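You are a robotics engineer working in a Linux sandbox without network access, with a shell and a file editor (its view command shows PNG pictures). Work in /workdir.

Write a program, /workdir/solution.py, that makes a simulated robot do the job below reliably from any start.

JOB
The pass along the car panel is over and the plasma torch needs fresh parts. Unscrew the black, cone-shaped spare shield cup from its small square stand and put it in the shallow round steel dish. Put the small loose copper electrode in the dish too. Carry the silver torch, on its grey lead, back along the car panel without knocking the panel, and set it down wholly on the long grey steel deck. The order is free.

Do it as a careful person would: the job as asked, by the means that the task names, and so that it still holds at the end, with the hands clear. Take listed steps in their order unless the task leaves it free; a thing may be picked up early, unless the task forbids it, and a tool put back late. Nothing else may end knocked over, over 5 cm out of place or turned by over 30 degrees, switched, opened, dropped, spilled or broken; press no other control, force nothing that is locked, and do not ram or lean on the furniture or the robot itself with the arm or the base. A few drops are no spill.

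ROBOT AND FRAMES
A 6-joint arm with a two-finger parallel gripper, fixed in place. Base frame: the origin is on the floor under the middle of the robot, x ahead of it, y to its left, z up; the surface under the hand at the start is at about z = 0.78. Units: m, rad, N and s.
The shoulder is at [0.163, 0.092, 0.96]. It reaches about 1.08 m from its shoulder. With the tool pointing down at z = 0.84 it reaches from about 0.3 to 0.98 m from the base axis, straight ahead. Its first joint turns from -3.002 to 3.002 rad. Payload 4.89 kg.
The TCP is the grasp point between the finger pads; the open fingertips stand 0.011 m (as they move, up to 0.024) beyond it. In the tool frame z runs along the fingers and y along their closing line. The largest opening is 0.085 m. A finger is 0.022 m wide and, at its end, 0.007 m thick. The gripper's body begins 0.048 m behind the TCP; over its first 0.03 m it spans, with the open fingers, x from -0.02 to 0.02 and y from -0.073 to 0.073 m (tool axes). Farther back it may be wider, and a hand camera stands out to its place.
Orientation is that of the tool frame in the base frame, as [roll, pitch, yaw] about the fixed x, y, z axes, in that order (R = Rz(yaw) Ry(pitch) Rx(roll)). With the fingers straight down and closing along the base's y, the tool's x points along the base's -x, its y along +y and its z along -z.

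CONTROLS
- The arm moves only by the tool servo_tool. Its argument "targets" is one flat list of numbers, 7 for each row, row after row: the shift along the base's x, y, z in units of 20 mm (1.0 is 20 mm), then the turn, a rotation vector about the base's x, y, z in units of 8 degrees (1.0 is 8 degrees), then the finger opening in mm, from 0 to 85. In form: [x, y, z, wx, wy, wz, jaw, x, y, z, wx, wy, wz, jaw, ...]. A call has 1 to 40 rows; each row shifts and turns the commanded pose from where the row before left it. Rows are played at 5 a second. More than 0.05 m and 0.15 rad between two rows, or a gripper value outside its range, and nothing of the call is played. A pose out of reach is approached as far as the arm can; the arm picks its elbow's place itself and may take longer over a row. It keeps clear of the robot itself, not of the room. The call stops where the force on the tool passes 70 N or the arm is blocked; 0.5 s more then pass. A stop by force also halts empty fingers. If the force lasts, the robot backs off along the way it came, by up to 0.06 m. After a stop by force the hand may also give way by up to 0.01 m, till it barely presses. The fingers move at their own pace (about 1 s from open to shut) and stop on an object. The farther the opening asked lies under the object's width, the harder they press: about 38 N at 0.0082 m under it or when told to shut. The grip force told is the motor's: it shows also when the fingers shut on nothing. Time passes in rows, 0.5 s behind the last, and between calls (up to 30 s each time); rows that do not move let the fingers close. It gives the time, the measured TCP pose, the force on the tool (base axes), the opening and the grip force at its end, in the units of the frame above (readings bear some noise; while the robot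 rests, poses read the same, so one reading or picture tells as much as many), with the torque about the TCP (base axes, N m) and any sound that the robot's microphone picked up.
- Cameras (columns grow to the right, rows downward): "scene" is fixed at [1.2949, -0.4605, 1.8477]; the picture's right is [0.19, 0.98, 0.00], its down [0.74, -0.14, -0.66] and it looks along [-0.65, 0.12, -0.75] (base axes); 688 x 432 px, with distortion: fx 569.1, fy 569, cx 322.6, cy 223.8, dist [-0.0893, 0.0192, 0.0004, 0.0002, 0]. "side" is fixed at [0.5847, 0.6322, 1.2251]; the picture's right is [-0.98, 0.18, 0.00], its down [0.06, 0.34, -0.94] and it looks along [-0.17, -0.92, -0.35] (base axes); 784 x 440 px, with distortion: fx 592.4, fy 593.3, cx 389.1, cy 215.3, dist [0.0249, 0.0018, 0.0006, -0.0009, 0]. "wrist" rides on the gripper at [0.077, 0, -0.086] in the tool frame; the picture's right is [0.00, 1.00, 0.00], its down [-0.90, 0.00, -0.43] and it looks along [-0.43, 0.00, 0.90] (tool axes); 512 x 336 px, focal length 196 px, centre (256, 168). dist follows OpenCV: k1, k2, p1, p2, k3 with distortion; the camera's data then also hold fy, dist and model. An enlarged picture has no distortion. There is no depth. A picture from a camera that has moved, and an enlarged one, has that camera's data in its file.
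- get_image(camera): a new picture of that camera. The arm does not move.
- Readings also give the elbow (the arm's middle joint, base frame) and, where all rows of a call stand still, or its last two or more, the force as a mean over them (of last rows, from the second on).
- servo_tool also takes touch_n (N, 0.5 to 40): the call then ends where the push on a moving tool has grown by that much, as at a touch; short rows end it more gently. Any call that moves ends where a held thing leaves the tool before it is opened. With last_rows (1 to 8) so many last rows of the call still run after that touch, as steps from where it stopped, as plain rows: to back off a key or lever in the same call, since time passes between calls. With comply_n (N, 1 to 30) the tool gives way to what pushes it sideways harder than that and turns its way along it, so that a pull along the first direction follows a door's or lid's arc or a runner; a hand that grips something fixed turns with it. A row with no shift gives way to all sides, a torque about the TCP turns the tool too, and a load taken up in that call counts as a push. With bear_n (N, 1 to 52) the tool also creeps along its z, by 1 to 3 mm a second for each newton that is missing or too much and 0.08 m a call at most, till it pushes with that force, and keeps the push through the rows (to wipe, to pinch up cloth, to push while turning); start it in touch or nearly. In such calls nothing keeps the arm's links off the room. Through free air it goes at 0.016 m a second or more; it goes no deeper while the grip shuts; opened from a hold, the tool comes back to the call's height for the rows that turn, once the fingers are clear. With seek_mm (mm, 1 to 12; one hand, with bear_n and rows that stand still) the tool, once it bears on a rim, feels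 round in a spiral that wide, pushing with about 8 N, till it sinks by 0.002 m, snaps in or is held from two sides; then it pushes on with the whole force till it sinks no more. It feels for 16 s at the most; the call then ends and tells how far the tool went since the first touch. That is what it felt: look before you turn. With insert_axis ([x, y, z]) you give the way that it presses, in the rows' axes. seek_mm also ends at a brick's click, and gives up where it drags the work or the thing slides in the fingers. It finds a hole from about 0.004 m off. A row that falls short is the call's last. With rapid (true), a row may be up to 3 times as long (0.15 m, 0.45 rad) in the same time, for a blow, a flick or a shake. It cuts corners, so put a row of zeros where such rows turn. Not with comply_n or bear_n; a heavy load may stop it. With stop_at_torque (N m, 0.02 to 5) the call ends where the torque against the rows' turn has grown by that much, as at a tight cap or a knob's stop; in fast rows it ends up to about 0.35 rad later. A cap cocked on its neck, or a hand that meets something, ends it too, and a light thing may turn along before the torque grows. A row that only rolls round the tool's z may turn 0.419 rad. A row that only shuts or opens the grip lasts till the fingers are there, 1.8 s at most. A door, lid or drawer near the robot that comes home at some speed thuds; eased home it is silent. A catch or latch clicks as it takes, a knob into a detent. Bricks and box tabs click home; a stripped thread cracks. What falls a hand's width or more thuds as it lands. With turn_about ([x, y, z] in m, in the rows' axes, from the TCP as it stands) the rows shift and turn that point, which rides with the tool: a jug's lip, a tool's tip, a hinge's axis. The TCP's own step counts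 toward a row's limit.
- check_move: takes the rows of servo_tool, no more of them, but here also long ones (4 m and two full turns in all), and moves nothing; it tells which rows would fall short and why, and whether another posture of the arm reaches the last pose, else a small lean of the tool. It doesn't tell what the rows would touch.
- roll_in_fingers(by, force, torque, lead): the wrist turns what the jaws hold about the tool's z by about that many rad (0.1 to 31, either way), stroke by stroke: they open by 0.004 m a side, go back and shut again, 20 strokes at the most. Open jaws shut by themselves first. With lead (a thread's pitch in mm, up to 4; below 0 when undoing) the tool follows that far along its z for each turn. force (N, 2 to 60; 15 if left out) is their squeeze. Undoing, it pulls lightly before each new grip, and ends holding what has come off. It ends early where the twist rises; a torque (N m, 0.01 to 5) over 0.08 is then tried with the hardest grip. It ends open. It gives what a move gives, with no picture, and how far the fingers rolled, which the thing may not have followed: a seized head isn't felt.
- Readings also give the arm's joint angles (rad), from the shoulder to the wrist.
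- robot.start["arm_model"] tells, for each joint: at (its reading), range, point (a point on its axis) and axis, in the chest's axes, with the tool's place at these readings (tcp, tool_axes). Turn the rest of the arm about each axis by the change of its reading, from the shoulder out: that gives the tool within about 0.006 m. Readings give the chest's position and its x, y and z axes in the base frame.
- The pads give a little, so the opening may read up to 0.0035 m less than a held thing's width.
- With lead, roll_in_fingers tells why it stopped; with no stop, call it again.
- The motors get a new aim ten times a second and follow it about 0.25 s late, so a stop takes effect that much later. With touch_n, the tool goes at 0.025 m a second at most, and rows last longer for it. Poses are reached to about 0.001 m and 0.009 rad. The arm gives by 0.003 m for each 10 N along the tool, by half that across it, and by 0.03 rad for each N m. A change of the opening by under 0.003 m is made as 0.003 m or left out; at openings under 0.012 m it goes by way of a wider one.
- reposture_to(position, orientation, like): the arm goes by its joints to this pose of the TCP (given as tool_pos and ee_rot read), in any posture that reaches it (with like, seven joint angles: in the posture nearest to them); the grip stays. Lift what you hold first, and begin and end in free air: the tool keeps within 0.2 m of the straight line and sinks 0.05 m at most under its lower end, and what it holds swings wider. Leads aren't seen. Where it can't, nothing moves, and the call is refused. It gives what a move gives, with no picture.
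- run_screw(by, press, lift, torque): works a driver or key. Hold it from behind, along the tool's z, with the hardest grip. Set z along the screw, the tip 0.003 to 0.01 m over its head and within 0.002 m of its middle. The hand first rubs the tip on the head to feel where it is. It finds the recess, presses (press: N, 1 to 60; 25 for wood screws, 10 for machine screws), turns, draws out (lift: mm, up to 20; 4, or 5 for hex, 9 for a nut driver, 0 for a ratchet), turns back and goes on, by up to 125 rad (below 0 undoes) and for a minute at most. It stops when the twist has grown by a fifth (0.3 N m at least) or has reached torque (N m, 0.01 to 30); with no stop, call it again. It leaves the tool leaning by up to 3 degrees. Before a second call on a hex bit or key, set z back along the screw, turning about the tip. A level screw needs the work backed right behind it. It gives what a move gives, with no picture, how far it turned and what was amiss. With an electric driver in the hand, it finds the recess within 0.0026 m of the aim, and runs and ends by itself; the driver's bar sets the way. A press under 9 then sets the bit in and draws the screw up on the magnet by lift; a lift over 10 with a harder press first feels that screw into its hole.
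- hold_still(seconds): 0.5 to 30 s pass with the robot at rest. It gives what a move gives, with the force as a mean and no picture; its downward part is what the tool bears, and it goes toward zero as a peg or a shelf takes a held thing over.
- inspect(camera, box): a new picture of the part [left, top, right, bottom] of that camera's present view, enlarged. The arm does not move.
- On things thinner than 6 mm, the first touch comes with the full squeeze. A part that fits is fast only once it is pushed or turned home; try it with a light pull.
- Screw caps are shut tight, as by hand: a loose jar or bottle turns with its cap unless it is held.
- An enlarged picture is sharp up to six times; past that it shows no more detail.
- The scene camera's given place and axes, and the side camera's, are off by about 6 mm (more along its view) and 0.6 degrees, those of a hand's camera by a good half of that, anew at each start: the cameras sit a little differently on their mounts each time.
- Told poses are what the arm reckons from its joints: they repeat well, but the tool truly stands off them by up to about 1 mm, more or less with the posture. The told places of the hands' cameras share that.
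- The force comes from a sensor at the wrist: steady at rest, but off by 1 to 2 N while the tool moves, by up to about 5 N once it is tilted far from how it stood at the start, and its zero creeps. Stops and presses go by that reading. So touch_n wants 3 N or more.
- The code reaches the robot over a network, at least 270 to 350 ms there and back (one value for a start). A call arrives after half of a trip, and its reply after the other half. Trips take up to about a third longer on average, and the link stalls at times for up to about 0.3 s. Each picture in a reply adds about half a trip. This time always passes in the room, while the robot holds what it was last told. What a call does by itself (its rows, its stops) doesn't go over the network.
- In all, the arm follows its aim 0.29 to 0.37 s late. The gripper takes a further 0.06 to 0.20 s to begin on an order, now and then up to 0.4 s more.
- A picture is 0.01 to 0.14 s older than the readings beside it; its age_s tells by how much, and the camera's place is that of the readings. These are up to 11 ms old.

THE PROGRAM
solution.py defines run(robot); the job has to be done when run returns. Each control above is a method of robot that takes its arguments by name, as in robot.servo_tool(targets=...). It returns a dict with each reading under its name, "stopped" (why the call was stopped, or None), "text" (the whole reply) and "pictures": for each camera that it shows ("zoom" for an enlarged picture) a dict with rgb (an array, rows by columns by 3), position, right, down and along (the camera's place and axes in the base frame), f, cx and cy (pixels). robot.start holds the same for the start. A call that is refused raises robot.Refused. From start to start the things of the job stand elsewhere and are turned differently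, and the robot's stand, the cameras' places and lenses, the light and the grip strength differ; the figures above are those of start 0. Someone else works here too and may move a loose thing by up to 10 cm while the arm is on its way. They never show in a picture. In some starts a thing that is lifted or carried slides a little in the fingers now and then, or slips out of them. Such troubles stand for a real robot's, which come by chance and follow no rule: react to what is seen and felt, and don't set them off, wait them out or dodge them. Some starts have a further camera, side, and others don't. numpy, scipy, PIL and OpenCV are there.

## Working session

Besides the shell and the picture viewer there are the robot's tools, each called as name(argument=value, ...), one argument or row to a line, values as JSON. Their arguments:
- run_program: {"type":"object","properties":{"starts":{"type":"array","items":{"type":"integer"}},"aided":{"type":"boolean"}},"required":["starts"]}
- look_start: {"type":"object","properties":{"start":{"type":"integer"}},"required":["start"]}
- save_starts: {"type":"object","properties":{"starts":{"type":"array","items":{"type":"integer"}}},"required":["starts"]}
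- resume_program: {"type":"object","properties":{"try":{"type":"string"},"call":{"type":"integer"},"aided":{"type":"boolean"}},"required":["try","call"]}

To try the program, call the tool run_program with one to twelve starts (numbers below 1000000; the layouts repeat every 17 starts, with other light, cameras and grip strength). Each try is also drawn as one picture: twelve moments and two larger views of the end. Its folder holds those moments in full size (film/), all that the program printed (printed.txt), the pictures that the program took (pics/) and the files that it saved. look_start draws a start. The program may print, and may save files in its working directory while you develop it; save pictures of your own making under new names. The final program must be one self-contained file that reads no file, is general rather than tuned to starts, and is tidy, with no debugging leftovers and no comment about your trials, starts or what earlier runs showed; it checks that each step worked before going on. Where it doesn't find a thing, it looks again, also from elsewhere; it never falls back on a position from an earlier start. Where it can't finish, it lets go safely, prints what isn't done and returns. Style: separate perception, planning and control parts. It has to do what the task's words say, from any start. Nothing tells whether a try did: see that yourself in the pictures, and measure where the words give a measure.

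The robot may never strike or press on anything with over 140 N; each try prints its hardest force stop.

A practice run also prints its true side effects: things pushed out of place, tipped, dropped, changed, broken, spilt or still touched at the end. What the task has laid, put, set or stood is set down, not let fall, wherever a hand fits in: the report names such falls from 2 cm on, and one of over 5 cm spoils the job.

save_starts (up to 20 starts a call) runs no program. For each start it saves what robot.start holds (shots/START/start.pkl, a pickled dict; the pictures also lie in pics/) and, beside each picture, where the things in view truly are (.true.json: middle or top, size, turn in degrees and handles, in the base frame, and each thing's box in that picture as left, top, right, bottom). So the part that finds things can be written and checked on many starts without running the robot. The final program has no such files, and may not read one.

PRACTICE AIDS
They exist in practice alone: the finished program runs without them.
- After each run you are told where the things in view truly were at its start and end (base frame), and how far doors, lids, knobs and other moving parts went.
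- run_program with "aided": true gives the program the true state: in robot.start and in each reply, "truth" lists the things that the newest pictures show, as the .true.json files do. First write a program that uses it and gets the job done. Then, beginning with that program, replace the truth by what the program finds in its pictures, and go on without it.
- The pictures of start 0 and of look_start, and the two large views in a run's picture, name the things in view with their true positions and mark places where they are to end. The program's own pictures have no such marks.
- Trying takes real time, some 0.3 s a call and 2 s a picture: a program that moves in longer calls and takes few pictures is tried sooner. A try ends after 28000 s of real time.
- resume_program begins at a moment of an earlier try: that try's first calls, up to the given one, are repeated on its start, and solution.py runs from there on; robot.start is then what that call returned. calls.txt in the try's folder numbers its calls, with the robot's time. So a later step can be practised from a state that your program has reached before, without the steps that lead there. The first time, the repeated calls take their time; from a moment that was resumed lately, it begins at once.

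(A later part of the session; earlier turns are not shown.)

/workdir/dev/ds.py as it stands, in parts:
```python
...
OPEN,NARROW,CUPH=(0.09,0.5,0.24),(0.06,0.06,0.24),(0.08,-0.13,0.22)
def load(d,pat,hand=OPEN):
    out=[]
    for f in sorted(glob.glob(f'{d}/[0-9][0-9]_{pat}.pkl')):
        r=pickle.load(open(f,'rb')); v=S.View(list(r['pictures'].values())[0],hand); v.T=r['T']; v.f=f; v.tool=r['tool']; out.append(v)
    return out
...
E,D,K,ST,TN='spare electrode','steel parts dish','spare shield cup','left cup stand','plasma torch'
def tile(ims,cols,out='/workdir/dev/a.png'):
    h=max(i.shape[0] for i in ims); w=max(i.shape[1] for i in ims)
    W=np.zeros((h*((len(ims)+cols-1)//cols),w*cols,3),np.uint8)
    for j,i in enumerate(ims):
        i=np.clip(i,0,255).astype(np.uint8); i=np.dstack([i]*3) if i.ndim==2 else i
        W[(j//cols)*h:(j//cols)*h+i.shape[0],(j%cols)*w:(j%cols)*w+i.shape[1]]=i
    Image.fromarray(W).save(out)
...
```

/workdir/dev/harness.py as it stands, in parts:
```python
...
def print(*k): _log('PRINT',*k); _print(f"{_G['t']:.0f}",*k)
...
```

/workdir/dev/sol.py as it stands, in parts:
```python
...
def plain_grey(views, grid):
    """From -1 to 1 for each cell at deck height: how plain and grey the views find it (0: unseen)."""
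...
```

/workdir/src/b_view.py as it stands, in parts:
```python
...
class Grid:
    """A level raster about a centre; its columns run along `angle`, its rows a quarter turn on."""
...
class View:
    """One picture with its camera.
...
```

run_program(
  starts=[0,5,9,7,16,18,19,20,22,23,24,26],
  aided=true,
)

```text
start 0: the program ran to its end; ended at 361 s after 162 calls; force stops 0; side effects: none; picture: runs/014_start0/film.png
truly, at the start (base frame, m): left cup stand middle [0.624, -0.083, 0.797], turned 135.0 degrees; spare shield cup middle [0.624, -0.083, 0.84], turned 135.0 degrees; steel parts dish middle [0.481, 0.054, 0.801], turned -135.0 degrees; spare electrode middle [0.789, -0.247, 0.785], turned -92.0 degrees; plasma torch middle [0.227, -0.636, 0.871], turned 133.0 degrees; steel deck top [1.068, -0.502, 0.78], turned 135.0 degrees; near right strap nut middle [0.527, -0.465, 0.812], turned 135.0 degrees; near right strap middle [0.554, -0.466, 0.805], turned to -0.0 degrees (shut 0.0, open 50.0); shield cup middle [0.309, -0.558, 0.809], turned 133.0 degrees
truly, at the end (base frame, m): left cup stand middle [0.625, -0.082, 0.797], turned 135.0 degrees; spare shield cup middle [0.464, 0.066, 0.831], turned 23.0 degrees; steel parts dish middle [0.481, 0.054, 0.801], turned -135.0 degrees; spare electrode middle [0.516, 0.045, 0.799], turned -106.0 degrees; plasma torch middle [0.762, -0.223, 0.872], turned 123.0 degrees; steel deck top [1.068, -0.502, 0.78], turned 135.0 degrees; tape measure middle [0.571, 0.154, 0.813], turned -145.0 degrees
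truly, parts that move: near right strap turns from 0 (shut) to 50 (open) degrees: -0 at the start, -0 to -0 on the way, -0 at the end
361 The cup and the electrode are in the dish; the torch is on the deck.

start 5: the program ran to its end; ended at 341 s after 157 calls; force stops 0; side effects: none; picture: runs/014_start5/film.png
truly, at the start (base frame, m): left cup stand middle [0.671, -0.204, 0.797], turned 135.0 degrees; spare shield cup middle [0.671, -0.204, 0.84], turned 135.0 degrees; steel parts dish middle [0.678, -0.042, 0.801], turned 135.0 degrees; spare electrode middle [0.918, -0.239, 0.785], turned 179.0 degrees; plasma torch middle [0.298, -0.636, 0.871], turned 133.0 degrees; steel deck top [1.138, -0.502, 0.78], turned 135.0 degrees; tape measure middle [0.618, 0.033, 0.813], turned -145.0 degrees
truly, at the end (base frame, m): left cup stand middle [0.671, -0.204, 0.797], turned 135.0 degrees; spare shield cup middle [0.675, -0.043, 0.831], turned -5.0 degrees; steel parts dish middle [0.678, -0.042, 0.801], turned 135.0 degrees; spare electrode middle [1.011, -0.264, 0.785], turned -151.0 degrees; plasma torch middle [0.825, -0.227, 0.872], turned 123.0 degrees; steel deck top [1.138, -0.502, 0.78], turned 135.0 degrees; tape measure middle [0.618, 0.033, 0.813], turned -145.0 degrees; shield cup middle [0.921, -0.167, 0.81], turned 123.0 degrees
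truly, parts that move: near right strap turns from 0 (shut) to 50 (open) degrees: -0 at the start, -0 to -0 on the way, -0 at the end
61 While trying to put the electrode in the dish: the place is out of reach, or there is no room for the hand.
68 While trying to put the electrode in the dish: the place is out of reach, or there is no room for the hand.
72 While trying to put the electrode in the dish: the place is out of reach, or there is no room for the hand.
77 While trying to put the electrode in the dish: the place is out of reach, or there is no room for the hand.
81 While trying to put the electrode in the dish: the place is out of reach, or there is no room for the hand.
307 While trying to put the electrode in the dish: the place is out of reach, or there is no room for the hand.
313 While trying to put the electrode in the dish: the place is out of reach, or there is no room for the hand.
318 While trying to put the electrode in the dish: the place is out of reach, or there is no room for the hand.
323 While trying to put the electrode in the dish: the place is out of reach, or there is no room for the hand.
328 While trying to put the electrode in the dish: the place is out of reach, or there is no room for the hand.
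341 Not done: put the electrode in the dish

start 9: the program ran to its end; ended at 367 s after 219 calls; force stops 33, the hardest at 149 N; side effects: none; picture: runs/014_start9/film.png
truly, at the start (base frame, m): left cup stand middle [0.681, -0.144, 0.797], turned 135.0 degrees; spare shield cup middle [0.681, -0.144, 0.84], turned 135.0 degrees; steel parts dish middle [0.688, 0.019, 0.801], turned 135.0 degrees; spare electrode middle [0.879, 0.029, 0.785], turned -160.0 degrees; plasma torch middle [0.298, -0.565, 0.871], turned 133.0 degrees; steel deck top [1.138, -0.431, 0.78], turned 135.0 degrees; shield cup middle [0.379, -0.488, 0.809], turned 133.0 degrees
truly, at the end (base frame, m): left cup stand middle [0.681, -0.144, 0.797], turned 135.0 degrees; spare shield cup middle [0.681, -0.144, 0.84], turned 135.0 degrees; steel parts dish middle [0.688, 0.019, 0.801], turned 135.0 degrees; spare electrode middle [0.879, 0.029, 0.785], turned -160.0 degrees; plasma torch middle [0.298, -0.565, 0.871], turned 133.0 degrees; steel deck top [1.138, -0.431, 0.78], turned 135.0 degrees; car panel middle [0.384, -0.909, 1.139], turned 135.0 degrees
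truly, parts that move: near right strap turns from 0 (shut) to 50 (open) degrees: -0 at the start, -0 to -0 on the way, -0 at the end; far right strap turns from 0 (shut) to 50 (open) degrees: 0 at the start, 0 to 0 on the way, 0 at the end
ile trying to put the cup in the dish: the hand stopped short: stopped in row 4: the force on the tool passed its limit at 143 N (the readings are from after the stop); the commanded pose is now the measured one.
266 While trying to put the cup in the dish: the hand stopped short: stopped in row 4: the force on the tool passed its limit at 132 N (the readings are from after the stop); the commanded pose is now the measured one.
276 While trying to put the cup in the dish: the hand stopped short: stopped in row 4: the force on the tool passed its limit at 130 N (the readings are from after the stop); the commanded pose is now the measured one.
286 While trying to put the cup in the dish: the hand stopped short: stopped in row 4: the force on the tool passed its limit at 129 N (the readings are from after the stop); the commanded pose is now the measured one.
296 While trying to put the cup in the dish: the hand stopped short: stopped in row 4: the force on the tool passed its limit at 70 N (the readings are from after the stop); the commanded pose is now the measured one.
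305 While trying to set the torch on the deck: the hand stopped short: stopped in row 4: the force on the tool passed its limit at 119 N (the readings are from after the stop); the commanded pose is now the measured one.
314 While trying to set the torch on the deck: the hand stopped short: stopped in row 4: the force on the tool passed its limit at 70 N (the readings are from after the stop); the commanded pose is now the measured one.
323 While trying to set the torch on the deck: the hand stopped short: stopped in row 4: the force on the tool passed its limit at 70 N (the readings are from after the stop); the commanded pose is now the measured one.
332 While trying to set the torch on the deck: the hand stopped short: stopped in row 4: the force on the tool passed its limit at 122 N (the readings are from after the stop); the commanded pose is now the measured one.
340 While trying to set the torch on the deck: the hand stopped short: stopped in row 4: the force on the tool passed its limit at 70 N (the readings are from after the stop); the commanded pose is now the measured one.
360 While trying to look into the dish: the hand stopped short: stopped in row 10: the force on the tool passed its limit at 86 N (the readings are from after the stop); the commanded pose is now the measured one.
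367 Not done: put the electrode in the dish; put the cup in the dish; set the torch on the deck

start 7: the program ran to its end; ended at 1376 s after 512 calls; force stops 0; side effects: none; picture: runs/014_start7/film.png
truly, at the start (base frame, m): left cup stand middle [0.528, -0.18, 0.797], turned 135.0 degrees; spare shield cup middle [0.528, -0.18, 0.84], turned 135.0 degrees; steel parts dish middle [0.702, 0.053, 0.801], turned 33.0 degrees; spare electrode middle [0.608, -0.149, 0.785], turned 49.0 degrees; plasma torch middle [0.227, -0.636, 0.871], turned 133.0 degrees; tape measure middle [0.474, 0.057, 0.813], turned -145.0 degrees
truly, at the end (base frame, m): left cup stand middle [0.528, -0.179, 0.797], turned 135.0 degrees; spare shield cup middle [0.708, 0.049, 0.831], turned -3.0 degrees; steel parts dish middle [0.702, 0.053, 0.801], turned 33.0 degrees; spare electrode middle [0.676, -0.116, 0.785], turned 62.0 degrees; plasma torch middle [0.757, -0.228, 0.872], turned 122.0 degrees; steel deck top [1.068, -0.502, 0.78], turned 135.0 degrees; shield cup middle [0.854, -0.169, 0.81], turned 122.0 degrees; tape measure middle [0.474, 0.057, 0.813], turned -145.0 degrees
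truly, parts that move: near right strap turns from 0 (shut) to 50 (open) degrees: -0 at the start, -0 to -0 on the way, -0 at the end
230 While trying to put the electrode in the dish: the electrode does not stay in place.
419 While trying to put the electrode in the dish: the electrode does not stay in place.
608 While trying to put the electrode in the dish: the electrode does not stay in place.
798 While trying to put the electrode in the dish: the electrode does not stay in place.
987 While trying to put the electrode in the dish: the electrode does not stay in place.
1233 While trying to put the electrode in the dish: the place is out of reach, or there is no room for the hand.
1281 While trying to put the electrode in the dish: the place is out of reach, or there is no room for the hand.
1310 While trying to put the electrode in the dish: the place is out of reach, or there is no room for the hand.
1336 While trying to put the electrode in the dish: the place is out of reach, or there is no room for the hand.
1360 While trying to put the electrode in the dish: the place is out of reach, or there is no room for the hand.
1376 Not done: put the electrode in the dish

start 16: the program ran to its end; ended at 307 s after 142 calls; force stops 0; side effects: none; picture: runs/014_start16/film.png
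truly, at the start (base frame, m): left cup stand middle [0.648, -0.129, 0.797], turned 135.0 degrees; spare shield cup middle [0.648, -0.129, 0.84], turned 135.0 degrees; steel parts dish middle [0.73, 0.071, 0.801], turned -124.0 degrees; spare electrode middle [0.608, 0.02, 0.785], turned 82.0 degrees; plasma torch middle [0.298, -0.636, 0.871], turned 133.0 degrees; steel deck top [1.138, -0.502, 0.78], turned 135.0 degrees
truly, at the end (base frame, m): left cup stand middle [0.649, -0.13, 0.797], turned 135.0 degrees; spare shield cup middle [0.715, 0.017, 0.831], turned -7.0 degrees; steel parts dish middle [0.717, 0.0, 0.801], turned -126.0 degrees; spare electrode middle [0.738, -0.031, 0.799], turned 41.0 degrees; plasma torch middle [0.829, -0.227, 0.872], turned 122.0 degrees; steel deck top [1.138, -0.502, 0.78], turned 135.0 degrees; tape measure middle [0.595, 0.108, 0.813], turned -145.0 degrees; shield cup middle [0.926, -0.17, 0.81], turned 122.0 degrees
truly, parts that move: near right strap turns from 0 (shut) to 50 (open) degrees: -0 at the start, -0 to -0 on the way, -0 at the end
307 The cup and the electrode are in the dish; the torch is on the deck.

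start 18: the program ran to its end; ended at 306 s after 137 calls; force stops 0; side effects: none; picture: runs/014_start18/film.png
truly, at the start (base frame, m): left cup stand middle [0.668, -0.039, 0.797], turned 135.0 degrees; spare shield cup middle [0.668, -0.039, 0.84], turned 135.0 degrees; steel parts dish middle [0.766, 0.053, 0.801], turned -49.0 degrees; spare electrode middle [0.83, -0.194, 0.785], turned -134.0 degrees; plasma torch middle [0.262, -0.6, 0.871], turned 133.0 degrees; steel deck top [1.103, -0.467, 0.78], turned 135.0 degrees; near right strap nut middle [0.562, -0.429, 0.812], turned 135.0 degrees; near right strap middle [0.589, -0.43, 0.805], turned to -0.0 degrees (shut 0.0, open 50.0); shield cup middle [0.344, -0.523, 0.809], turned 133.0 degrees
truly, at the end (base frame, m): left cup stand middle [0.668, -0.039, 0.797], turned 136.0 degrees; spare shield cup middle [0.761, 0.068, 0.831], turned -8.0 degrees; steel parts dish middle [0.766, 0.053, 0.801], turned -49.0 degrees; spare electrode middle [0.786, 0.029, 0.799], turned -134.0 degrees; plasma torch middle [0.803, -0.186, 0.872], turned 122.0 degrees; steel deck top [1.103, -0.467, 0.78], turned 135.0 degrees; shield cup middle [0.9, -0.128, 0.81], turned 122.0 degrees; tape measure middle [0.615, 0.198, 0.813], turned -145.0 degrees
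truly, parts that move: near right strap turns from 0 (shut) to 50 (open) degrees: -0 at the start, -0 to -0 on the way, -0 at the end
306 The cup and the electrode are in the dish; the torch is on the deck.

start 19: the program ran to its end; ended at 297 s after 131 calls; force stops 0; side effects: none; picture: runs/014_start19/film.png
truly, at the start (base frame, m): left cup stand middle [0.608, -0.212, 0.797], turned 135.0 degrees; spare shield cup middle [0.608, -0.212, 0.84], turned 135.0 degrees; steel parts dish middle [0.74, -0.008, 0.801], turned 44.0 degrees; spare electrode middle [0.841, -0.084, 0.785], turned -169.0 degrees; plasma torch middle [0.227, -0.636, 0.871], turned 133.0 degrees; steel deck top [1.068, -0.502, 0.78], turned 135.0 degrees; near right strap nut middle [0.527, -0.465, 0.812], turned 135.0 degrees; near right strap middle [0.554, -0.466, 0.805], turned to -0.0 degrees (shut 0.0, open 50.0); shield cup middle [0.309, -0.558, 0.809], turned 133.0 degrees
truly, at the end (base frame, m): left cup stand middle [0.608, -0.211, 0.797], turned 135.0 degrees; spare shield cup middle [0.729, 0.014, 0.831], turned -5.0 degrees; steel parts dish middle [0.74, -0.008, 0.801], turned 44.0 degrees; spare electrode middle [0.748, -0.048, 0.799], turned -167.0 degrees; plasma torch middle [0.765, -0.219, 0.872], turned 122.0 degrees; shield cup middle [0.861, -0.161, 0.81], turned 122.0 degrees; tape measure middle [0.555, 0.025, 0.813], turned -145.0 degrees
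truly, parts that move: near right strap turns from 0 (shut) to 50 (open) degrees: -0 at the start, -0 to -0 on the way, -0 at the end
297 The cup and the electrode are in the dish; the torch is on the deck.

start 20: the program ran to its end; ended at 296 s after 137 calls; force stops 0; side effects: none; picture: runs/014_start20/film.png
truly, at the start (base frame, m): left cup stand middle [0.607, -0.1, 0.797], turned 135.0 degrees; spare shield cup middle [0.607, -0.1, 0.84], turned 135.0 degrees; steel parts dish middle [0.798, 0.037, 0.801], turned -40.0 degrees; spare electrode middle [0.772, -0.241, 0.785], turned -31.0 degrees; plasma torch middle [0.262, -0.6, 0.871], turned 133.0 degrees; steel deck top [1.103, -0.467, 0.78], turned 135.0 degrees; tape measure middle [0.554, 0.137, 0.813], turned -145.0 degrees
truly, at the end (base frame, m): left cup stand middle [0.607, -0.1, 0.797], turned 135.0 degrees; spare shield cup middle [0.788, 0.025, 0.831], turned -51.0 degrees; steel parts dish middle [0.798, 0.037, 0.801], turned -40.0 degrees; spare electrode middle [0.81, 0.071, 0.799], turned -28.0 degrees; plasma torch middle [0.8, -0.187, 0.872], turned 122.0 degrees; steel deck top [1.103, -0.467, 0.78], turned 135.0 degrees; shield cup middle [0.897, -0.13, 0.81], turned 122.0 degrees; tape measure middle [0.554, 0.137, 0.813], turned -145.0 degrees
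truly, parts that move: near right strap turns from 0 (shut) to 50 (open) degrees: -0 at the start, -0 to -0 on the way, -0 at the end
296 The cup and the electrode are in the dish; the torch is on the deck.

start 22: the program ran to its end; ended at 341 s after 160 calls; force stops 0; side effects: none; picture: runs/014_start22/film.png
truly, at the start (base frame, m): left cup stand middle [0.671, -0.204, 0.797], turned 135.0 degrees; spare shield cup middle [0.671, -0.204, 0.84], turned 135.0 degrees; steel parts dish middle [0.678, -0.042, 0.801], turned 135.0 degrees; spare electrode middle [0.918, -0.239, 0.785], turned 179.0 degrees; plasma torch middle [0.298, -0.636, 0.871], turned 133.0 degrees; steel deck top [1.138, -0.502, 0.78], turned 135.0 degrees; tape measure middle [0.618, 0.033, 0.813], turned -145.0 degrees
truly, at the end (base frame, m): left cup stand middle [0.67, -0.205, 0.797], turned 137.0 degrees; spare shield cup middle [0.679, -0.047, 0.831], turned 1.0 degrees; steel parts dish middle [0.678, -0.042, 0.801], turned 135.0 degrees; spare electrode middle [0.984, -0.214, 0.785], turned -161.0 degrees; plasma torch middle [0.821, -0.222, 0.872], turned 123.0 degrees; steel deck top [1.138, -0.502, 0.78], turned 135.0 degrees; tape measure middle [0.618, 0.033, 0.813], turned -145.0 degrees; shield cup middle [0.916, -0.162, 0.81], turned 123.0 degrees
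truly, parts that move: near right strap turns from 0 (shut) to 50 (open) degrees: -0 at the start, -0 to -0 on the way, -0 at the end
62 While trying to put the electrode in the dish: the place is out of reach, or there is no room for the hand.
68 While trying to put the electrode in the dish: the place is out of reach, or there is no room for the hand.
73 While trying to put the electrode in the dish: the place is out of reach, or there is no room for the hand.
77 While trying to put the electrode in the dish: the place is out of reach, or there is no room for the hand.
82 While trying to put the electrode in the dish: the place is out of reach, or there is no room for the hand.
303 While trying to put the electrode in the dish: the place is out of reach, or there is no room for the hand.
309 While trying to put the electrode in the dish: the place is out of reach, or there is no room for the hand.
314 While trying to put the electrode in the dish: the place is out of reach, or there is no room for the hand.
319 While trying to put the electrode in the dish: the place is out of reach, or there is no room for the hand.
324 While trying to put the electrode in the dish: the place is out of reach, or there is no room for the hand.
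341 Not done: put the electrode in the dish

start 23: the program ran to its end; ended at 312 s after 133 calls; force stops 0; side effects: none; picture: runs/014_start23/film.png
truly, at the start (base frame, m): left cup stand middle [0.646, -0.132, 0.797], turned 135.0 degrees; spare shield cup middle [0.646, -0.132, 0.84], turned 135.0 degrees; steel parts dish middle [0.75, -0.026, 0.801], turned -51.0 degrees; spare electrode middle [0.706, 0.174, 0.785], turned 0.0 degrees; plasma torch middle [0.298, -0.636, 0.871], turned 133.0 degrees; steel deck top [1.138, -0.502, 0.78], turned 135.0 degrees; tape measure middle [0.592, 0.105, 0.813], turned -145.0 degrees
truly, at the end (base frame, m): left cup stand middle [0.646, -0.132, 0.797], turned 135.0 degrees; spare shield cup middle [0.75, -0.045, 0.831], turned -21.0 degrees; steel parts dish middle [0.75, -0.026, 0.801], turned -51.0 degrees; spare electrode middle [0.749, 0.015, 0.799], turned 0.0 degrees; plasma torch middle [0.82, -0.22, 0.872], turned 124.0 degrees; steel deck top [1.138, -0.502, 0.78], turned 135.0 degrees; shield cup middle [0.915, -0.159, 0.81], turned 124.0 degrees; tape measure middle [0.592, 0.105, 0.813], turned -145.0 degrees
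truly, parts that move: near right strap turns from 0 (shut) to 50 (open) degrees: -0 at the start, -0 to -0 on the way, -0 at the end
312 The cup and the electrode are in the dish; the torch is on the deck.

start 24: the program ran to its end; ended at 310 s after 134 calls; force stops 0; side effects: none; picture: runs/014_start24/film.png
truly, at the start (base frame, m): left cup stand middle [0.528, -0.18, 0.797], turned 135.0 degrees; spare shield cup middle [0.528, -0.18, 0.84], turned 135.0 degrees; steel parts dish middle [0.702, 0.053, 0.801], turned 33.0 degrees; spare electrode middle [0.608, -0.149, 0.785], turned 49.0 degrees; plasma torch middle [0.227, -0.636, 0.871], turned 133.0 degrees; steel deck top [1.068, -0.502, 0.78], turned 135.0 degrees; near right strap nut middle [0.527, -0.465, 0.812], turned 135.0 degrees; near right strap middle [0.554, -0.466, 0.805], turned to -0.0 degrees (shut 0.0, open 50.0); shield cup middle [0.309, -0.558, 0.809], turned 133.0 degrees
truly, at the end (base frame, m): left cup stand middle [0.528, -0.179, 0.797], turned 136.0 degrees; spare shield cup middle [0.723, 0.055, 0.831], turned -92.0 degrees; steel parts dish middle [0.702, 0.053, 0.801], turned 33.0 degrees; spare electrode middle [0.667, 0.045, 0.799], turned 105.0 degrees; plasma torch middle [0.77, -0.222, 0.872], turned 122.0 degrees; steel deck top [1.068, -0.502, 0.78], turned 135.0 degrees; shield cup middle [0.867, -0.165, 0.81], turned 122.0 degrees; tape measure middle [0.474, 0.057, 0.813], turned -145.0 degrees
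truly, parts that move: near right strap turns from 0 (shut) to 50 (open) degrees: -0 at the start, -0 to -0 on the way, -0 at the end
310 The cup and the electrode are in the dish; the torch is on the deck.

start 26: the program ran to its end; ended at 339 s after 225 calls; force stops 33, the hardest at 151 N; side effects: none; picture: runs/014_start26/film.png
truly, at the start (base frame, m): left cup stand middle [0.681, -0.144, 0.797], turned 135.0 degrees; spare shield cup middle [0.681, -0.144, 0.84], turned 135.0 degrees; steel parts dish middle [0.688, 0.019, 0.801], turned 135.0 degrees; spare electrode middle [0.879, 0.029, 0.785], turned -160.0 degrees; plasma torch middle [0.298, -0.565, 0.871], turned 133.0 degrees; steel deck top [1.138, -0.431, 0.78], turned 135.0 degrees; tape measure middle [0.628, 0.094, 0.813], turned -145.0 degrees; near right strap nut middle [0.598, -0.394, 0.812], turned 135.0 degrees; near right strap middle [0.625, -0.395, 0.805], turned to -0.0 degrees (shut 0.0, open 50.0)
truly, at the end (base frame, m): left cup stand middle [0.681, -0.144, 0.797], turned 135.0 degrees; spare shield cup middle [0.681, -0.144, 0.84], turned 135.0 degrees; steel parts dish middle [0.688, 0.019, 0.801], turned 135.0 degrees; spare electrode middle [0.879, 0.029, 0.785], turned -160.0 degrees; plasma torch middle [0.298, -0.565, 0.871], turned 133.0 degrees; steel deck top [1.138, -0.431, 0.78], turned 135.0 degrees; car panel middle [0.386, -0.907, 1.139], turned 135.0 degrees
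truly, parts that move: near right strap turns from 0 (shut) to 50 (open) degrees: -0 at the start, -0 to -0 on the way, -0 at the end; far right strap turns from 0 (shut) to 50 (open) degrees: 0 at the start, 0 to 0 on the way, 0 at the end
 While trying to put the cup in the dish: the hand stopped short: stopped in row 4: the force on the tool passed its limit at 104 N (the readings are from after the stop); the commanded pose is now the measured one.
246 While trying to put the cup in the dish: the hand stopped short: stopped in row 4: the force on the tool passed its limit at 70 N (the readings are from after the stop); the commanded pose is now the measured one.
255 While trying to put the cup in the dish: the hand stopped short: stopped in row 4: the force on the tool passed its limit at 70 N (the readings are from after the stop); the commanded pose is now the measured one.
264 While trying to put the cup in the dish: the hand stopped short: stopped in row 4: the force on the tool passed its limit at 70 N (the readings are from after the stop); the commanded pose is now the measured one.
274 While trying to put the cup in the dish: the hand stopped short: stopped in row 4: the force on the tool passed its limit at 140 N (the readings are from after the stop); the commanded pose is now the measured one.
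281 While trying to set the torch on the deck: the hand stopped short: stopped in row 4: the force on the tool passed its limit at 70 N (the readings are from after the stop); the commanded pose is now the measured one.
289 While trying to set the torch on the deck: the hand stopped short: stopped in row 4: the force on the tool passed its limit at 90 N (the readings are from after the stop); the commanded pose is now the measured one.
298 While trying to set the torch on the deck: the hand stopped short: stopped in row 4: the force on the tool passed its limit at 93 N (the readings are from after the stop); the commanded pose is now the measured one.
306 While trying to set the torch on the deck: the hand stopped short: stopped in row 4: the force on the tool passed its limit at 143 N (the readings are from after the stop); the commanded pose is now the measured one.
314 While trying to set the torch on the deck: the hand stopped short: stopped in row 4: the force on the tool passed its limit at 137 N (the readings are from after the stop); the commanded pose is now the measured one.
332 While trying to look into the dish: the hand stopped short: stopped in row 8: the force on the tool passed its limit at 70 N (the readings are from after the stop); the commanded pose is now the measured one.
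338 Not done: put the electrode in the dish; put the cup in the dish; set the torch on the deck
```

```bash
cd /workdir && cut -c1-230 runs/014_start9/log.txt | head -45; echo; cut -c1-230 runs/014_start26/log.txt | sed -n 12,36p; echo; grep -n "find_torch\|fit_deck" runs/013_start9/log.txt | head -5 | cut -c1-200
```

```text
   0.0 survey
   3.3    . 12  (0.199,-0.632,1.1504) h100 [0.7, -0.1, 0.5] tz 0.01 gap 0.0851 0.0 
   3.3    pic 1 get_image
   5.9    . 5  (0.280,-0.456,1.1498) h120 [0.4, -0.1, 0.4] tz 0.0 gap 0.0851 0.1 
   5.9    pic 2 get_image
   8.6    . 5  (0.298,-0.262,1.1496) h140 [0.2, 0.5, -0.1] tz -0.01 gap 0.0851 0.2 
   8.6    pic 3 get_image
  11.6    . 7  (0.224,-0.030,1.1501) h165 [0.2, 0.2, 0.1] tz -0.01 gap 0.0851 0.1 
  11.6    pic 4 get_image
  14.8    . 8  (0.019,0.174,1.1506) h-165 [0.6, 0.0, -0.5] tz 0.0 gap 0.0851 0.0 
  14.8    pic 5 get_image
  14.8   fit_deck_edges (0.448,-0.965,0.0000) 9.0 1.05 0.6s
  14.8   find_torch (0.348,-0.519,0.0000) a42 s0.56 err2.1 [true (0.350,-0.500,0.8710) y133.0 t90] 13.1s
  35.6    . 23  (0.507,-0.511,1.1520) h104 [-1.3, 4.9, -0.7] tz 0.12 gap 0.0851 0.2 ['stops so far: 1, the hardest at 70 N', 'stopped in row 23: the force on the tool passed its limit at 70 N (the']
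  35.6 PRINT While trying to survey the work place: the hand stopped short: stopped in row 23: the force on the tool passed its limit at 70 N (the readings are from after the stop); the commanded pose is now the measured one.
  35.6 let_go
  37.3    . 3  (0.506,-0.511,1.1525) h104 [0.61, 0.02, 0.17] tz 0.0 gap 0.0851 0.0 ['stops so far: 1, the hardest at 70 N']
  39.1    . 4  (0.507,-0.511,1.2023) h103 [-0.1, -0.6, -0.3] tz 0.0 gap 0.0851 0.1 ['stops so far: 1, the hardest at 70 N']
  40.4    . 1  (0.499,-0.508,1.2120) h103 [0.2, -0.3, -0.8] tz 0.0 gap 0.0851 0.0 ['stops so far: 1, the hardest at 70 N']
  42.1    . 3  (0.499,-0.508,1.2120) h103 [0.18, -0.47, -0.44] tz 0.0 gap 0.0851 0.1 ['stops so far: 1, the hardest at 70 N']
  42.1 move_electrode
  42.1 search dish
  42.1    pic 6 get_image
  42.1   find_dish (0.357,-0.800,0.0000) a0 s0.32 err999.5 [true (0.213,0.189,0.8010) y135.0 t0] 0.1s
  42.1 search electrode
  42.1    pic 7 get_image
  42.1   find_electrode None 0.0s
  44.6    . 1  (0.492,-0.530,1.2123) h99 [0.4, 0.2, 0.3] tz 0.01 gap 0.0851 0.0 ['stops so far: 1, the hardest at 70 N']
  46.6    . 3  (0.513,-0.538,1.1965) h105 [3.1, 1.9, 5.0] tz -0.06 gap 0.0851 0.2 ['stops so far: 2, the hardest at 137 N', 'stopped in row 3: the force on the tool passed its limit at 137 N (the']
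  46.6 PRINT While trying to put the electrode in the dish: the hand stopped short: stopped in row 3: the force on the tool passed its limit at 137 N (the readings are from after the stop); the commanded pose is now the measured o
  46.6 let_go
  48.8    . 3  (0.515,-0.538,1.1896) h104 [0.71, -0.12, 0.39] tz 0.0 gap 0.0851 0.1 ['stops so far: 2, the hardest at 137 N']
  50.5    . 3  (0.458,-0.517,1.2569) h105 [0.5, 0.0, -0.2] tz 0.01 gap 0.0851 0.1 ['stops so far: 2, the hardest at 137 N']
  52.1    . 3  (0.458,-0.517,1.2564) h105 [0.37, -0.44, -0.82] tz 0.01 gap 0.0851 0.0 ['stops so far: 2, the hardest at 137 N']
  52.1 move_electrode
  52.1 search electrode
  52.1    pic 8 get_image
  52.1   find_electrode None 0.0s
  54.0    . 1  (0.458,-0.517,1.2567) h99 [0.1, -0.4, -0.2] tz 0.01 gap 0.0851 0.1 ['stops so far: 2, the hardest at 137 N']
  55.8    . 4  (0.515,-0.538,1.1841) h104 [-21.4, 58.8, -41.4] tz 0.26 gap 0.0851 0.0 ['stops so far: 3, the hardest at 137 N', 'stopped in row 4: the force on the tool passed its limit at 134 N (the']
  55.8 PRINT While trying to put the electrode in the dish: the hand stopped short: stopped in row 4: the force on the tool passed its limit at 134 N (the readings are from after the stop); the commanded pose is now the measured o
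  55.8 let_go
  58.0    . 3  (0.512,-0.538,1.1858) h104 [0.05, -0.36, 0.19] tz 0.01 gap 0.0851 0.0 ['stops so far: 3, the hardest at 137 N']
  59.5    . 2  (0.468,-0.521,1.2445) h104 [-0.1, -0.3, -0.4] tz 0.01 gap 0.0851 0.0 ['stops so far: 3, the hardest at 137 N']
  61.1    . 3  (0.468,-0.521,1.2437) h104 [-0.15, -0.27, -0.02] tz 0.01 gap 0.0851 0.1 ['stops so far: 3, the hardest at 137 N']

  16.1    pic 5 get_image
  16.1   fit_deck_edges (0.425,-0.969,0.0000) 7.5 1.07 0.7s
  16.1   find_torch (0.342,-0.525,0.0000) a43 s0.61 err8.2 [true (0.350,-0.500,0.8710) y133.0 t90] 13.1s
  37.0    . 23  (0.507,-0.526,1.1520) h101 [0.3, -0.7, -0.4] tz 0.01 gap 0.0851 0.0 ['stops so far: 1, the hardest at 70 N', 'stopped in row 23: the force on the tool passed its limit at 70 N (the']
  37.0 PRINT While trying to survey the work place: the hand stopped short: stopped in row 23: the force on the tool passed its limit at 70 N (the readings are from after the stop); the commanded pose is now the measured one.
  37.0 let_go
  38.5    . 3  (0.506,-0.526,1.1520) h101 [-0.18, 0.76, 0.47] tz 0.01 gap 0.0851 0.0 ['stops so far: 1, the hardest at 70 N']
  40.0    . 3  (0.506,-0.526,1.1955) h101 [0.2, -0.2, 0.0] tz -0.01 gap 0.0851 0.0 ['stops so far: 1, the hardest at 70 N']
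  41.3    . 1  (0.495,-0.522,1.2123) h101 [0.6, 0.1, 0.0] tz -0.01 gap 0.0851 0.2 ['stops so far: 1, the hardest at 70 N']
  42.8    . 3  (0.495,-0.522,1.2119) h101 [0.49, 0.0, -0.1] tz 0.0 gap 0.0851 0.1 ['stops so far: 1, the hardest at 70 N']
  42.8 move_electrode
  42.8 search dish
  42.8    pic 6 get_image
  42.8   find_dish (0.364,-0.833,0.0000) a0 s0.32 err1033.6 [true (0.213,0.189,0.8010) y135.0 t0] 0.1s
  42.8 search electrode
  42.8    pic 7 get_image
  42.8   find_electrode None 0.0s
  45.0    . 1  (0.488,-0.540,1.2117) h97 [0.2, -0.2, 0.3] tz 0.0 gap 0.0851 0.0 ['stops so far: 1, the hardest at 70 N']
  46.5    . 3  (0.515,-0.551,1.1830) h103 [-21.2, 56.3, -44.1] tz 4.45 gap 0.0851 0.1 ['stops so far: 2, the hardest at 133 N', 'stopped in row 3: the force on the tool passed its limit at 133 N (the']
  46.5 PRINT While trying to put the electrode in the dish: the hand stopped short: stopped in row 3: the force on the tool passed its limit at 133 N (the readings are from after the stop); the commanded pose is now the measured o
  46.5 let_go
  48.5    . 3  (0.511,-0.550,1.1842) h103 [-0.18, -0.2, 0.08] tz -0.01 gap 0.0851 0.1 ['stops so far: 2, the hardest at 133 N']
  49.8    . 2  (0.465,-0.532,1.2438) h103 [0.2, 0.0, -0.5] tz 0.01 gap 0.0851 0.0 ['stops so far: 2, the hardest at 133 N']
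  51.3    . 3  (0.465,-0.532,1.2430) h103 [0.11, -0.11, 0.21] tz 0.01 gap 0.0851 0.1 ['stops so far: 2, the hardest at 133 N']
  51.3 move_electrode

13:  16.1   fit_deck_edges (-0.005,0.191,0.0000) -45.5 1.04 0.6s
14:  16.1   find_torch (0.348,-0.519,0.0000) a42 s0.56 err2.1 [true (0.350,-0.500,0.8710) y133.0 t90] 11.8s
20:  37.4   fit_deck_edges (-0.001,0.191,0.0000) -45.0 1.03 0.9s
834: 819.4   find_torch (0.349,-0.518,0.0000) a42 s0.52 err3.0 [true (0.350,-0.500,0.8710) y133.0 t90] 2.7s
884: 914.7   find_torch (0.428,0.148,0.0000) a30 s0.49 err1.9 [true (0.433,0.169,0.8720) y122.0 t90] 3.0s
```

```bash
cd /workdir && cut -c1-200 runs/014_start7/log.txt | sed -n 14,62p; grep -h "find_electrode" runs/014_start5/log.txt | head -5 | cut -c1-200;  grep -h "find_electrode" runs/014_start22/log.txt | head -5 | cut -c1-200
```

```text
  17.1   find_torch (0.344,-0.527,0.0000) a43 s0.55 err9.0 [true (0.350,-0.500,0.8710) y133.0 t90] 13.3s
  35.8    . 11  (0.419,0.148,1.1506) h-136 [-0.8, 0.3, 0.3] tz -0.01 gap 0.0852 0.1 
  37.0    . 1  (0.418,0.148,1.1400) h-136 [-0.4, 0.6, 0.1] tz 0.0 gap 0.0852 0.1 
  37.0    pic 6 get_image
  40.1    . 7  (0.148,0.151,1.1399) h-135 [-0.5, 0.3, -0.3] tz -0.02 gap 0.0852 0.0 
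  40.1    pic 7 get_image
  40.1   fit_deck_edges (-0.007,0.187,0.0000) -45.5 0.86 1.0s
  40.1   find_dish (0.202,0.324,0.0000) a0 s0.64 err3.2 [true (0.199,0.324,0.8010) y33.0 t0] 0.2s
  40.1   find_cup (0.244,0.032,0.8320) up s0.72 err5.3 [true (0.240,0.036,0.8400) y135.0 t0] 1.3s
  40.1   find_stand (0.245,0.033,0.0000) a46 s0.76 err5.4 [true (0.240,0.036,0.7970) y135.0 t0] 0.1s
  40.1   find_electrode (0.277,0.111,0.7860) a-47 s0.48 err3.9 [true (0.275,0.114,0.7850) y49.0 t2] 0.0s
  40.1   find_clutter (106, 4) 0.1s
  40.1 move_electrode
  40.1   plan_electrode_grasp (0.277,0.111,0.8055) h-7 0.0s
  50.9    . 32  (0.277,0.113,1.1405) h-7 [-0.8, 0.0, 0.1] tz -0.02 gap 0.0852 0.1 
  53.2    . 6  (0.277,0.110,0.9192) h-7 [-1.0, -0.5, 0.7] tz 0.0 gap 0.0852 0.0 
  53.2    pic 8 inspect
  53.2   find_electrode (0.273,0.120,0.7860) a-40 s0.92 err5.8 [true (0.275,0.114,0.7850) y49.0 t2] 0.0s
  53.2   plan_electrode_grasp (0.273,0.120,0.8055) h160 0.0s
  59.3    . 23  (0.274,0.120,0.9194) h160 [-0.2, 0.5, 0.0] tz -0.03 gap 0.0404 0.1 
  63.8    . 3 {'touch_n': 6} (0.274,0.120,0.8302) h160 [-0.8, -0.2, 1.1] tz -0.01 gap 0.0404 0.0 
  63.8    pic 9 inspect
  63.8   find_electrode (0.276,0.109,0.7860) a-41 s0.95 err4.9 [true (0.275,0.114,0.7850) y49.0 t2] 0.0s
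  63.8   plan_electrode_grasp (0.276,0.109,0.8055) h-11 0.0s
  63.8   plan_electrode_grasp (0.276,0.109,0.8055) h-11 0.0s
  66.0    . 3  (0.274,0.120,0.9205) h160 [-1.6, 0.4, 0.1] tz -0.03 gap 0.0404 0.0 
  71.5    . 23  (0.276,0.108,0.9202) h-11 [-0.7, 0.5, -0.3] tz -0.02 gap 0.0404 0.0 
  71.5    pic 10 inspect
  71.5   find_electrode (0.273,0.119,0.7860) a-40 s0.92 err5.5 [true (0.275,0.114,0.7850) y49.0 t2] 0.0s
  71.5   plan_electrode_grasp (0.273,0.119,0.8055) h160 0.0s
  77.7    . 23  (0.274,0.120,0.9202) h159 [-0.8, 0.0, 0.3] tz -0.03 gap 0.0404 0.2 
  82.3    . 3 {'touch_n': 6} (0.274,0.119,0.8308) h159 [-1.0, -0.1, 0.7] tz 0.01 gap 0.0404 0.0 
  82.3    pic 11 inspect
  82.3   find_electrode (0.276,0.109,0.7860) a-41 s0.95 err5.1 [true (0.275,0.114,0.7850) y49.0 t2] 0.0s
  82.3   plan_electrode_grasp (0.276,0.109,0.8055) h-11 0.0s
  82.3   plan_electrode_grasp (0.276,0.109,0.8055) h-11 0.0s
  84.5    . 3  (0.274,0.120,0.9196) h159 [-1.1, 0.7, -0.2] tz -0.04 gap 0.0404 0.0 
  90.1    . 23  (0.276,0.109,0.9194) h-10 [-0.5, 0.3, -0.3] tz 0.01 gap 0.0404 0.1 
  90.1    pic 12 inspect
  90.1   find_electrode (0.273,0.119,0.7860) a-40 s0.92 err5.6 [true (0.275,0.114,0.7850) y49.0 t2] 0.0s
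  90.1   plan_electrode_grasp (0.273,0.119,0.8055) h160 0.0s
  96.2    . 23  (0.272,0.119,0.9194) h160 [-1.2, -0.3, 0.4] tz -0.04 gap 0.0404 0.0 
 100.8    . 3 {'touch_n': 6} (0.272,0.118,0.8306) h160 [-0.9, 0.1, 0.8] tz -0.01 gap 0.0404 0.1 
 100.8    pic 13 inspect
 100.8   find_electrode (0.276,0.109,0.7860) a-40 s0.95 err4.9 [true (0.275,0.114,0.7850) y49.0 t2] 0.0s
 100.8   plan_electrode_grasp (0.276,0.109,0.8055) h-10 0.0s
 100.8   plan_electrode_grasp (0.276,0.109,0.8055) h-10 0.0s
 102.9    . 3  (0.272,0.118,0.9201) h160 [-0.1, 0.3, -0.2] tz -0.03 gap 0.0404 0.0 
 108.5    . 23  (0.276,0.109,0.9200) h-10 [-0.6, 0.9, 0.5] tz -0.02 gap 0.0404 0.0 
  40.5   find_electrode (0.504,0.215,0.7860) a77 s0.77 err5.4 [true (0.508,0.220,0.7850) y179.0 t2] 0.0s
  50.5   find_electrode (0.506,0.222,0.7860) a88 s0.94 err3.4 [true (0.508,0.220,0.7850) y179.0 t2] 0.0s
  57.6   find_electrode None 0.0s
  61.4   find_electrode (0.583,0.270,0.7860) a-69 s0.78 err8.0 [true (0.591,0.268,0.7850) y-151.0 t2] 0.0s
 182.0   find_electrode None 0.0s
  42.0   find_electrode (0.505,0.212,0.7860) a85 s0.56 err8.0 [true (0.508,0.220,0.7850) y179.0 t2] 0.0s
  51.8   find_electrode (0.505,0.223,0.7860) a88 s0.98 err4.3 [true (0.508,0.220,0.7850) y179.0 t2] 0.0s
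  58.6   find_electrode None 0.0s
  62.4   find_electrode (0.531,0.286,0.7860) a-73 s0.53 err6.5 [true (0.537,0.284,0.7850) y-161.0 t2] 0.0s
 183.1   find_electrode None 0.0s
```

```bash
cd /workdir && cat > dev/t_deck2.py <<'EOF'
from ds import *
ims=[]
for d in sys.argv[1:]:
    vs=load(d,'p')[:5]
    g=S.Grid([0.55,0.0],0.9,0.006)
    p=S.plain_grey(vs,g)
    ims+= [cv2.resize(v.rgb,(384,252)) for v in vs]+[cv2.resize((p[::-1]+1)*127,(252,252))]
tile(ims,3)
EOF
cd dev && python3 t_deck2.py ../runs/014_start9 ../runs/014_start26
```

```text
(no output)
```

View /workdir/dev/a.png

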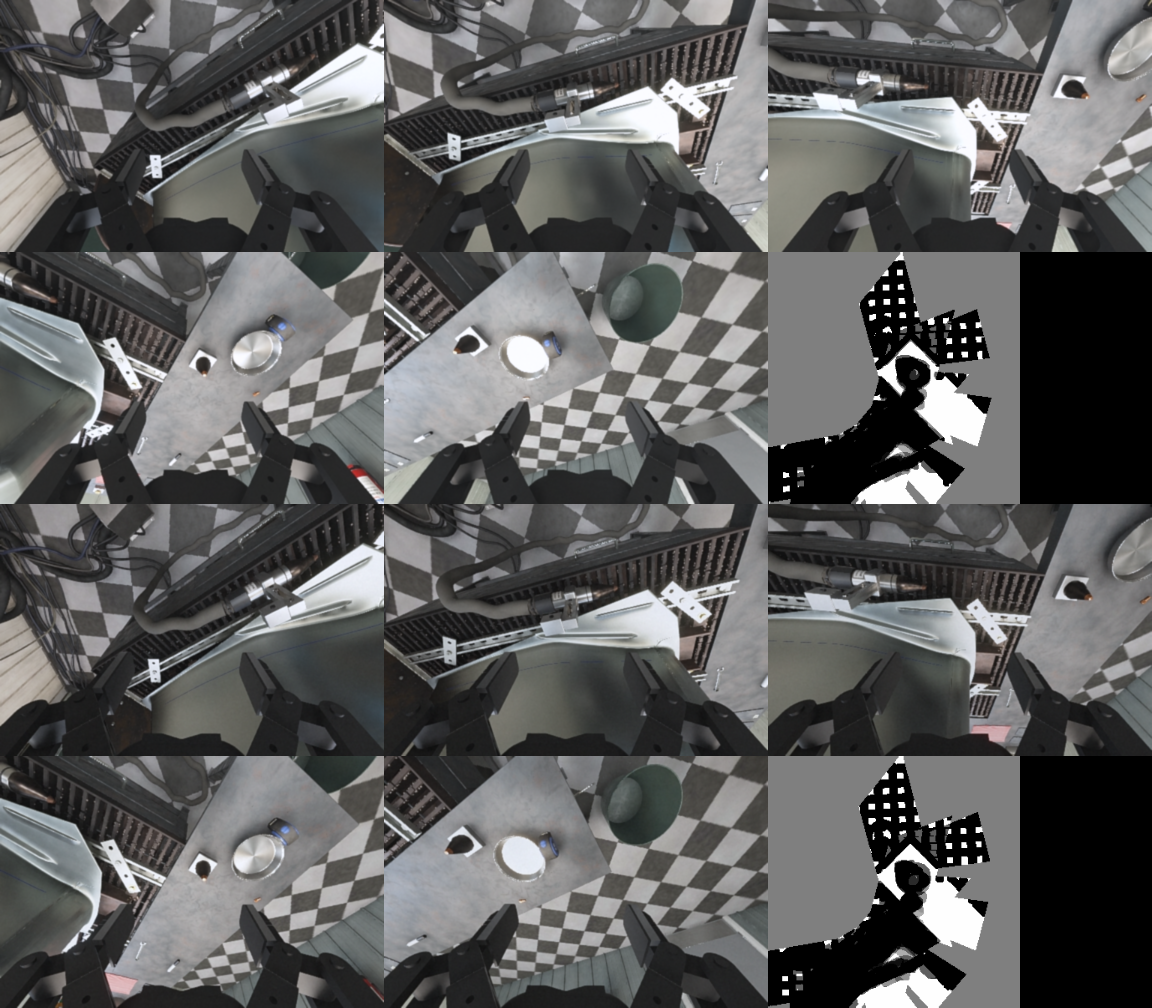

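```bash
cd /workdir && cat >> dev/ds.py <<'EOF'
def sweeps():
    for d in sorted(glob.glob('/workdir/runs/01[1-9]_*')+glob.glob('/workdir/runs/0[2-9]*')):
        if d.endswith('011_start7') or not glob.glob(d+'/0[1-5]_*.pkl'): continue
        fs=sorted(glob.glob(d+'/[0-9][0-9]_sweep.pkl')) or sorted(glob.glob(d+'/0[1-5]_p.pkl'))
        vs=[]
        for f in fs:
            r=pickle.load(open(f,'rb')); v=S.View(list(r['pictures'].values())[0],OPEN); v.T=r['T']; vs.append(v)
        n=int(d.split('start')[1])%17
        T={t['name']:t for t in TRUE[n]}
        yield d,vs,np.array(T[TN]['centre'])*[1,1,0]+[0.1057,0.6007,0]
import json
def _true(n):
    out=[]
    for f in glob.glob(f'/workdir/shots/{n}/pics/*.true.json'):
        j=json.load(open(f)); out+= j if isinstance(j,list) else j.get('things',[])
    return out
TRUE={n:_true(n) for n in range(17)}
EOF
cd dev; python3 -c "
from ds import *
for n in range(17): print(n,[t['centre'] for t in TRUE[n] if t['name']==TN][:1])
"; ls ../shots/3/pics
```

```text
0 [[0.227, -0.636, 0.871]]
1 [[0.262, -0.6, 0.871]]
2 [[0.227, -0.636, 0.871]]
3 [[0.262, -0.6, 0.871]]
4 [[0.262, -0.671, 0.871]]
5 [[0.298, -0.636, 0.871]]
6 [[0.298, -0.636, 0.871]]
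7 [[0.227, -0.636, 0.871]]
8 [[0.227, -0.636, 0.871]]
9 [[0.298, -0.565, 0.871]]
10 [[0.227, -0.636, 0.871]]
11 [[0.333, -0.6, 0.871]]
12 [[0.298, -0.636, 0.871]]
13 [[0.227, -0.636, 0.871]]
14 [[0.298, -0.565, 0.871]]
15 [[0.333, -0.6, 0.871]]
16 [[0.298, -0.636, 0.871]]
000_scene.json
000_scene.png
000_scene.true.json
000_side.json
000_side.png
000_side.true.json
000_wrist.json
000_wrist.png
000_wrist.true.json
```

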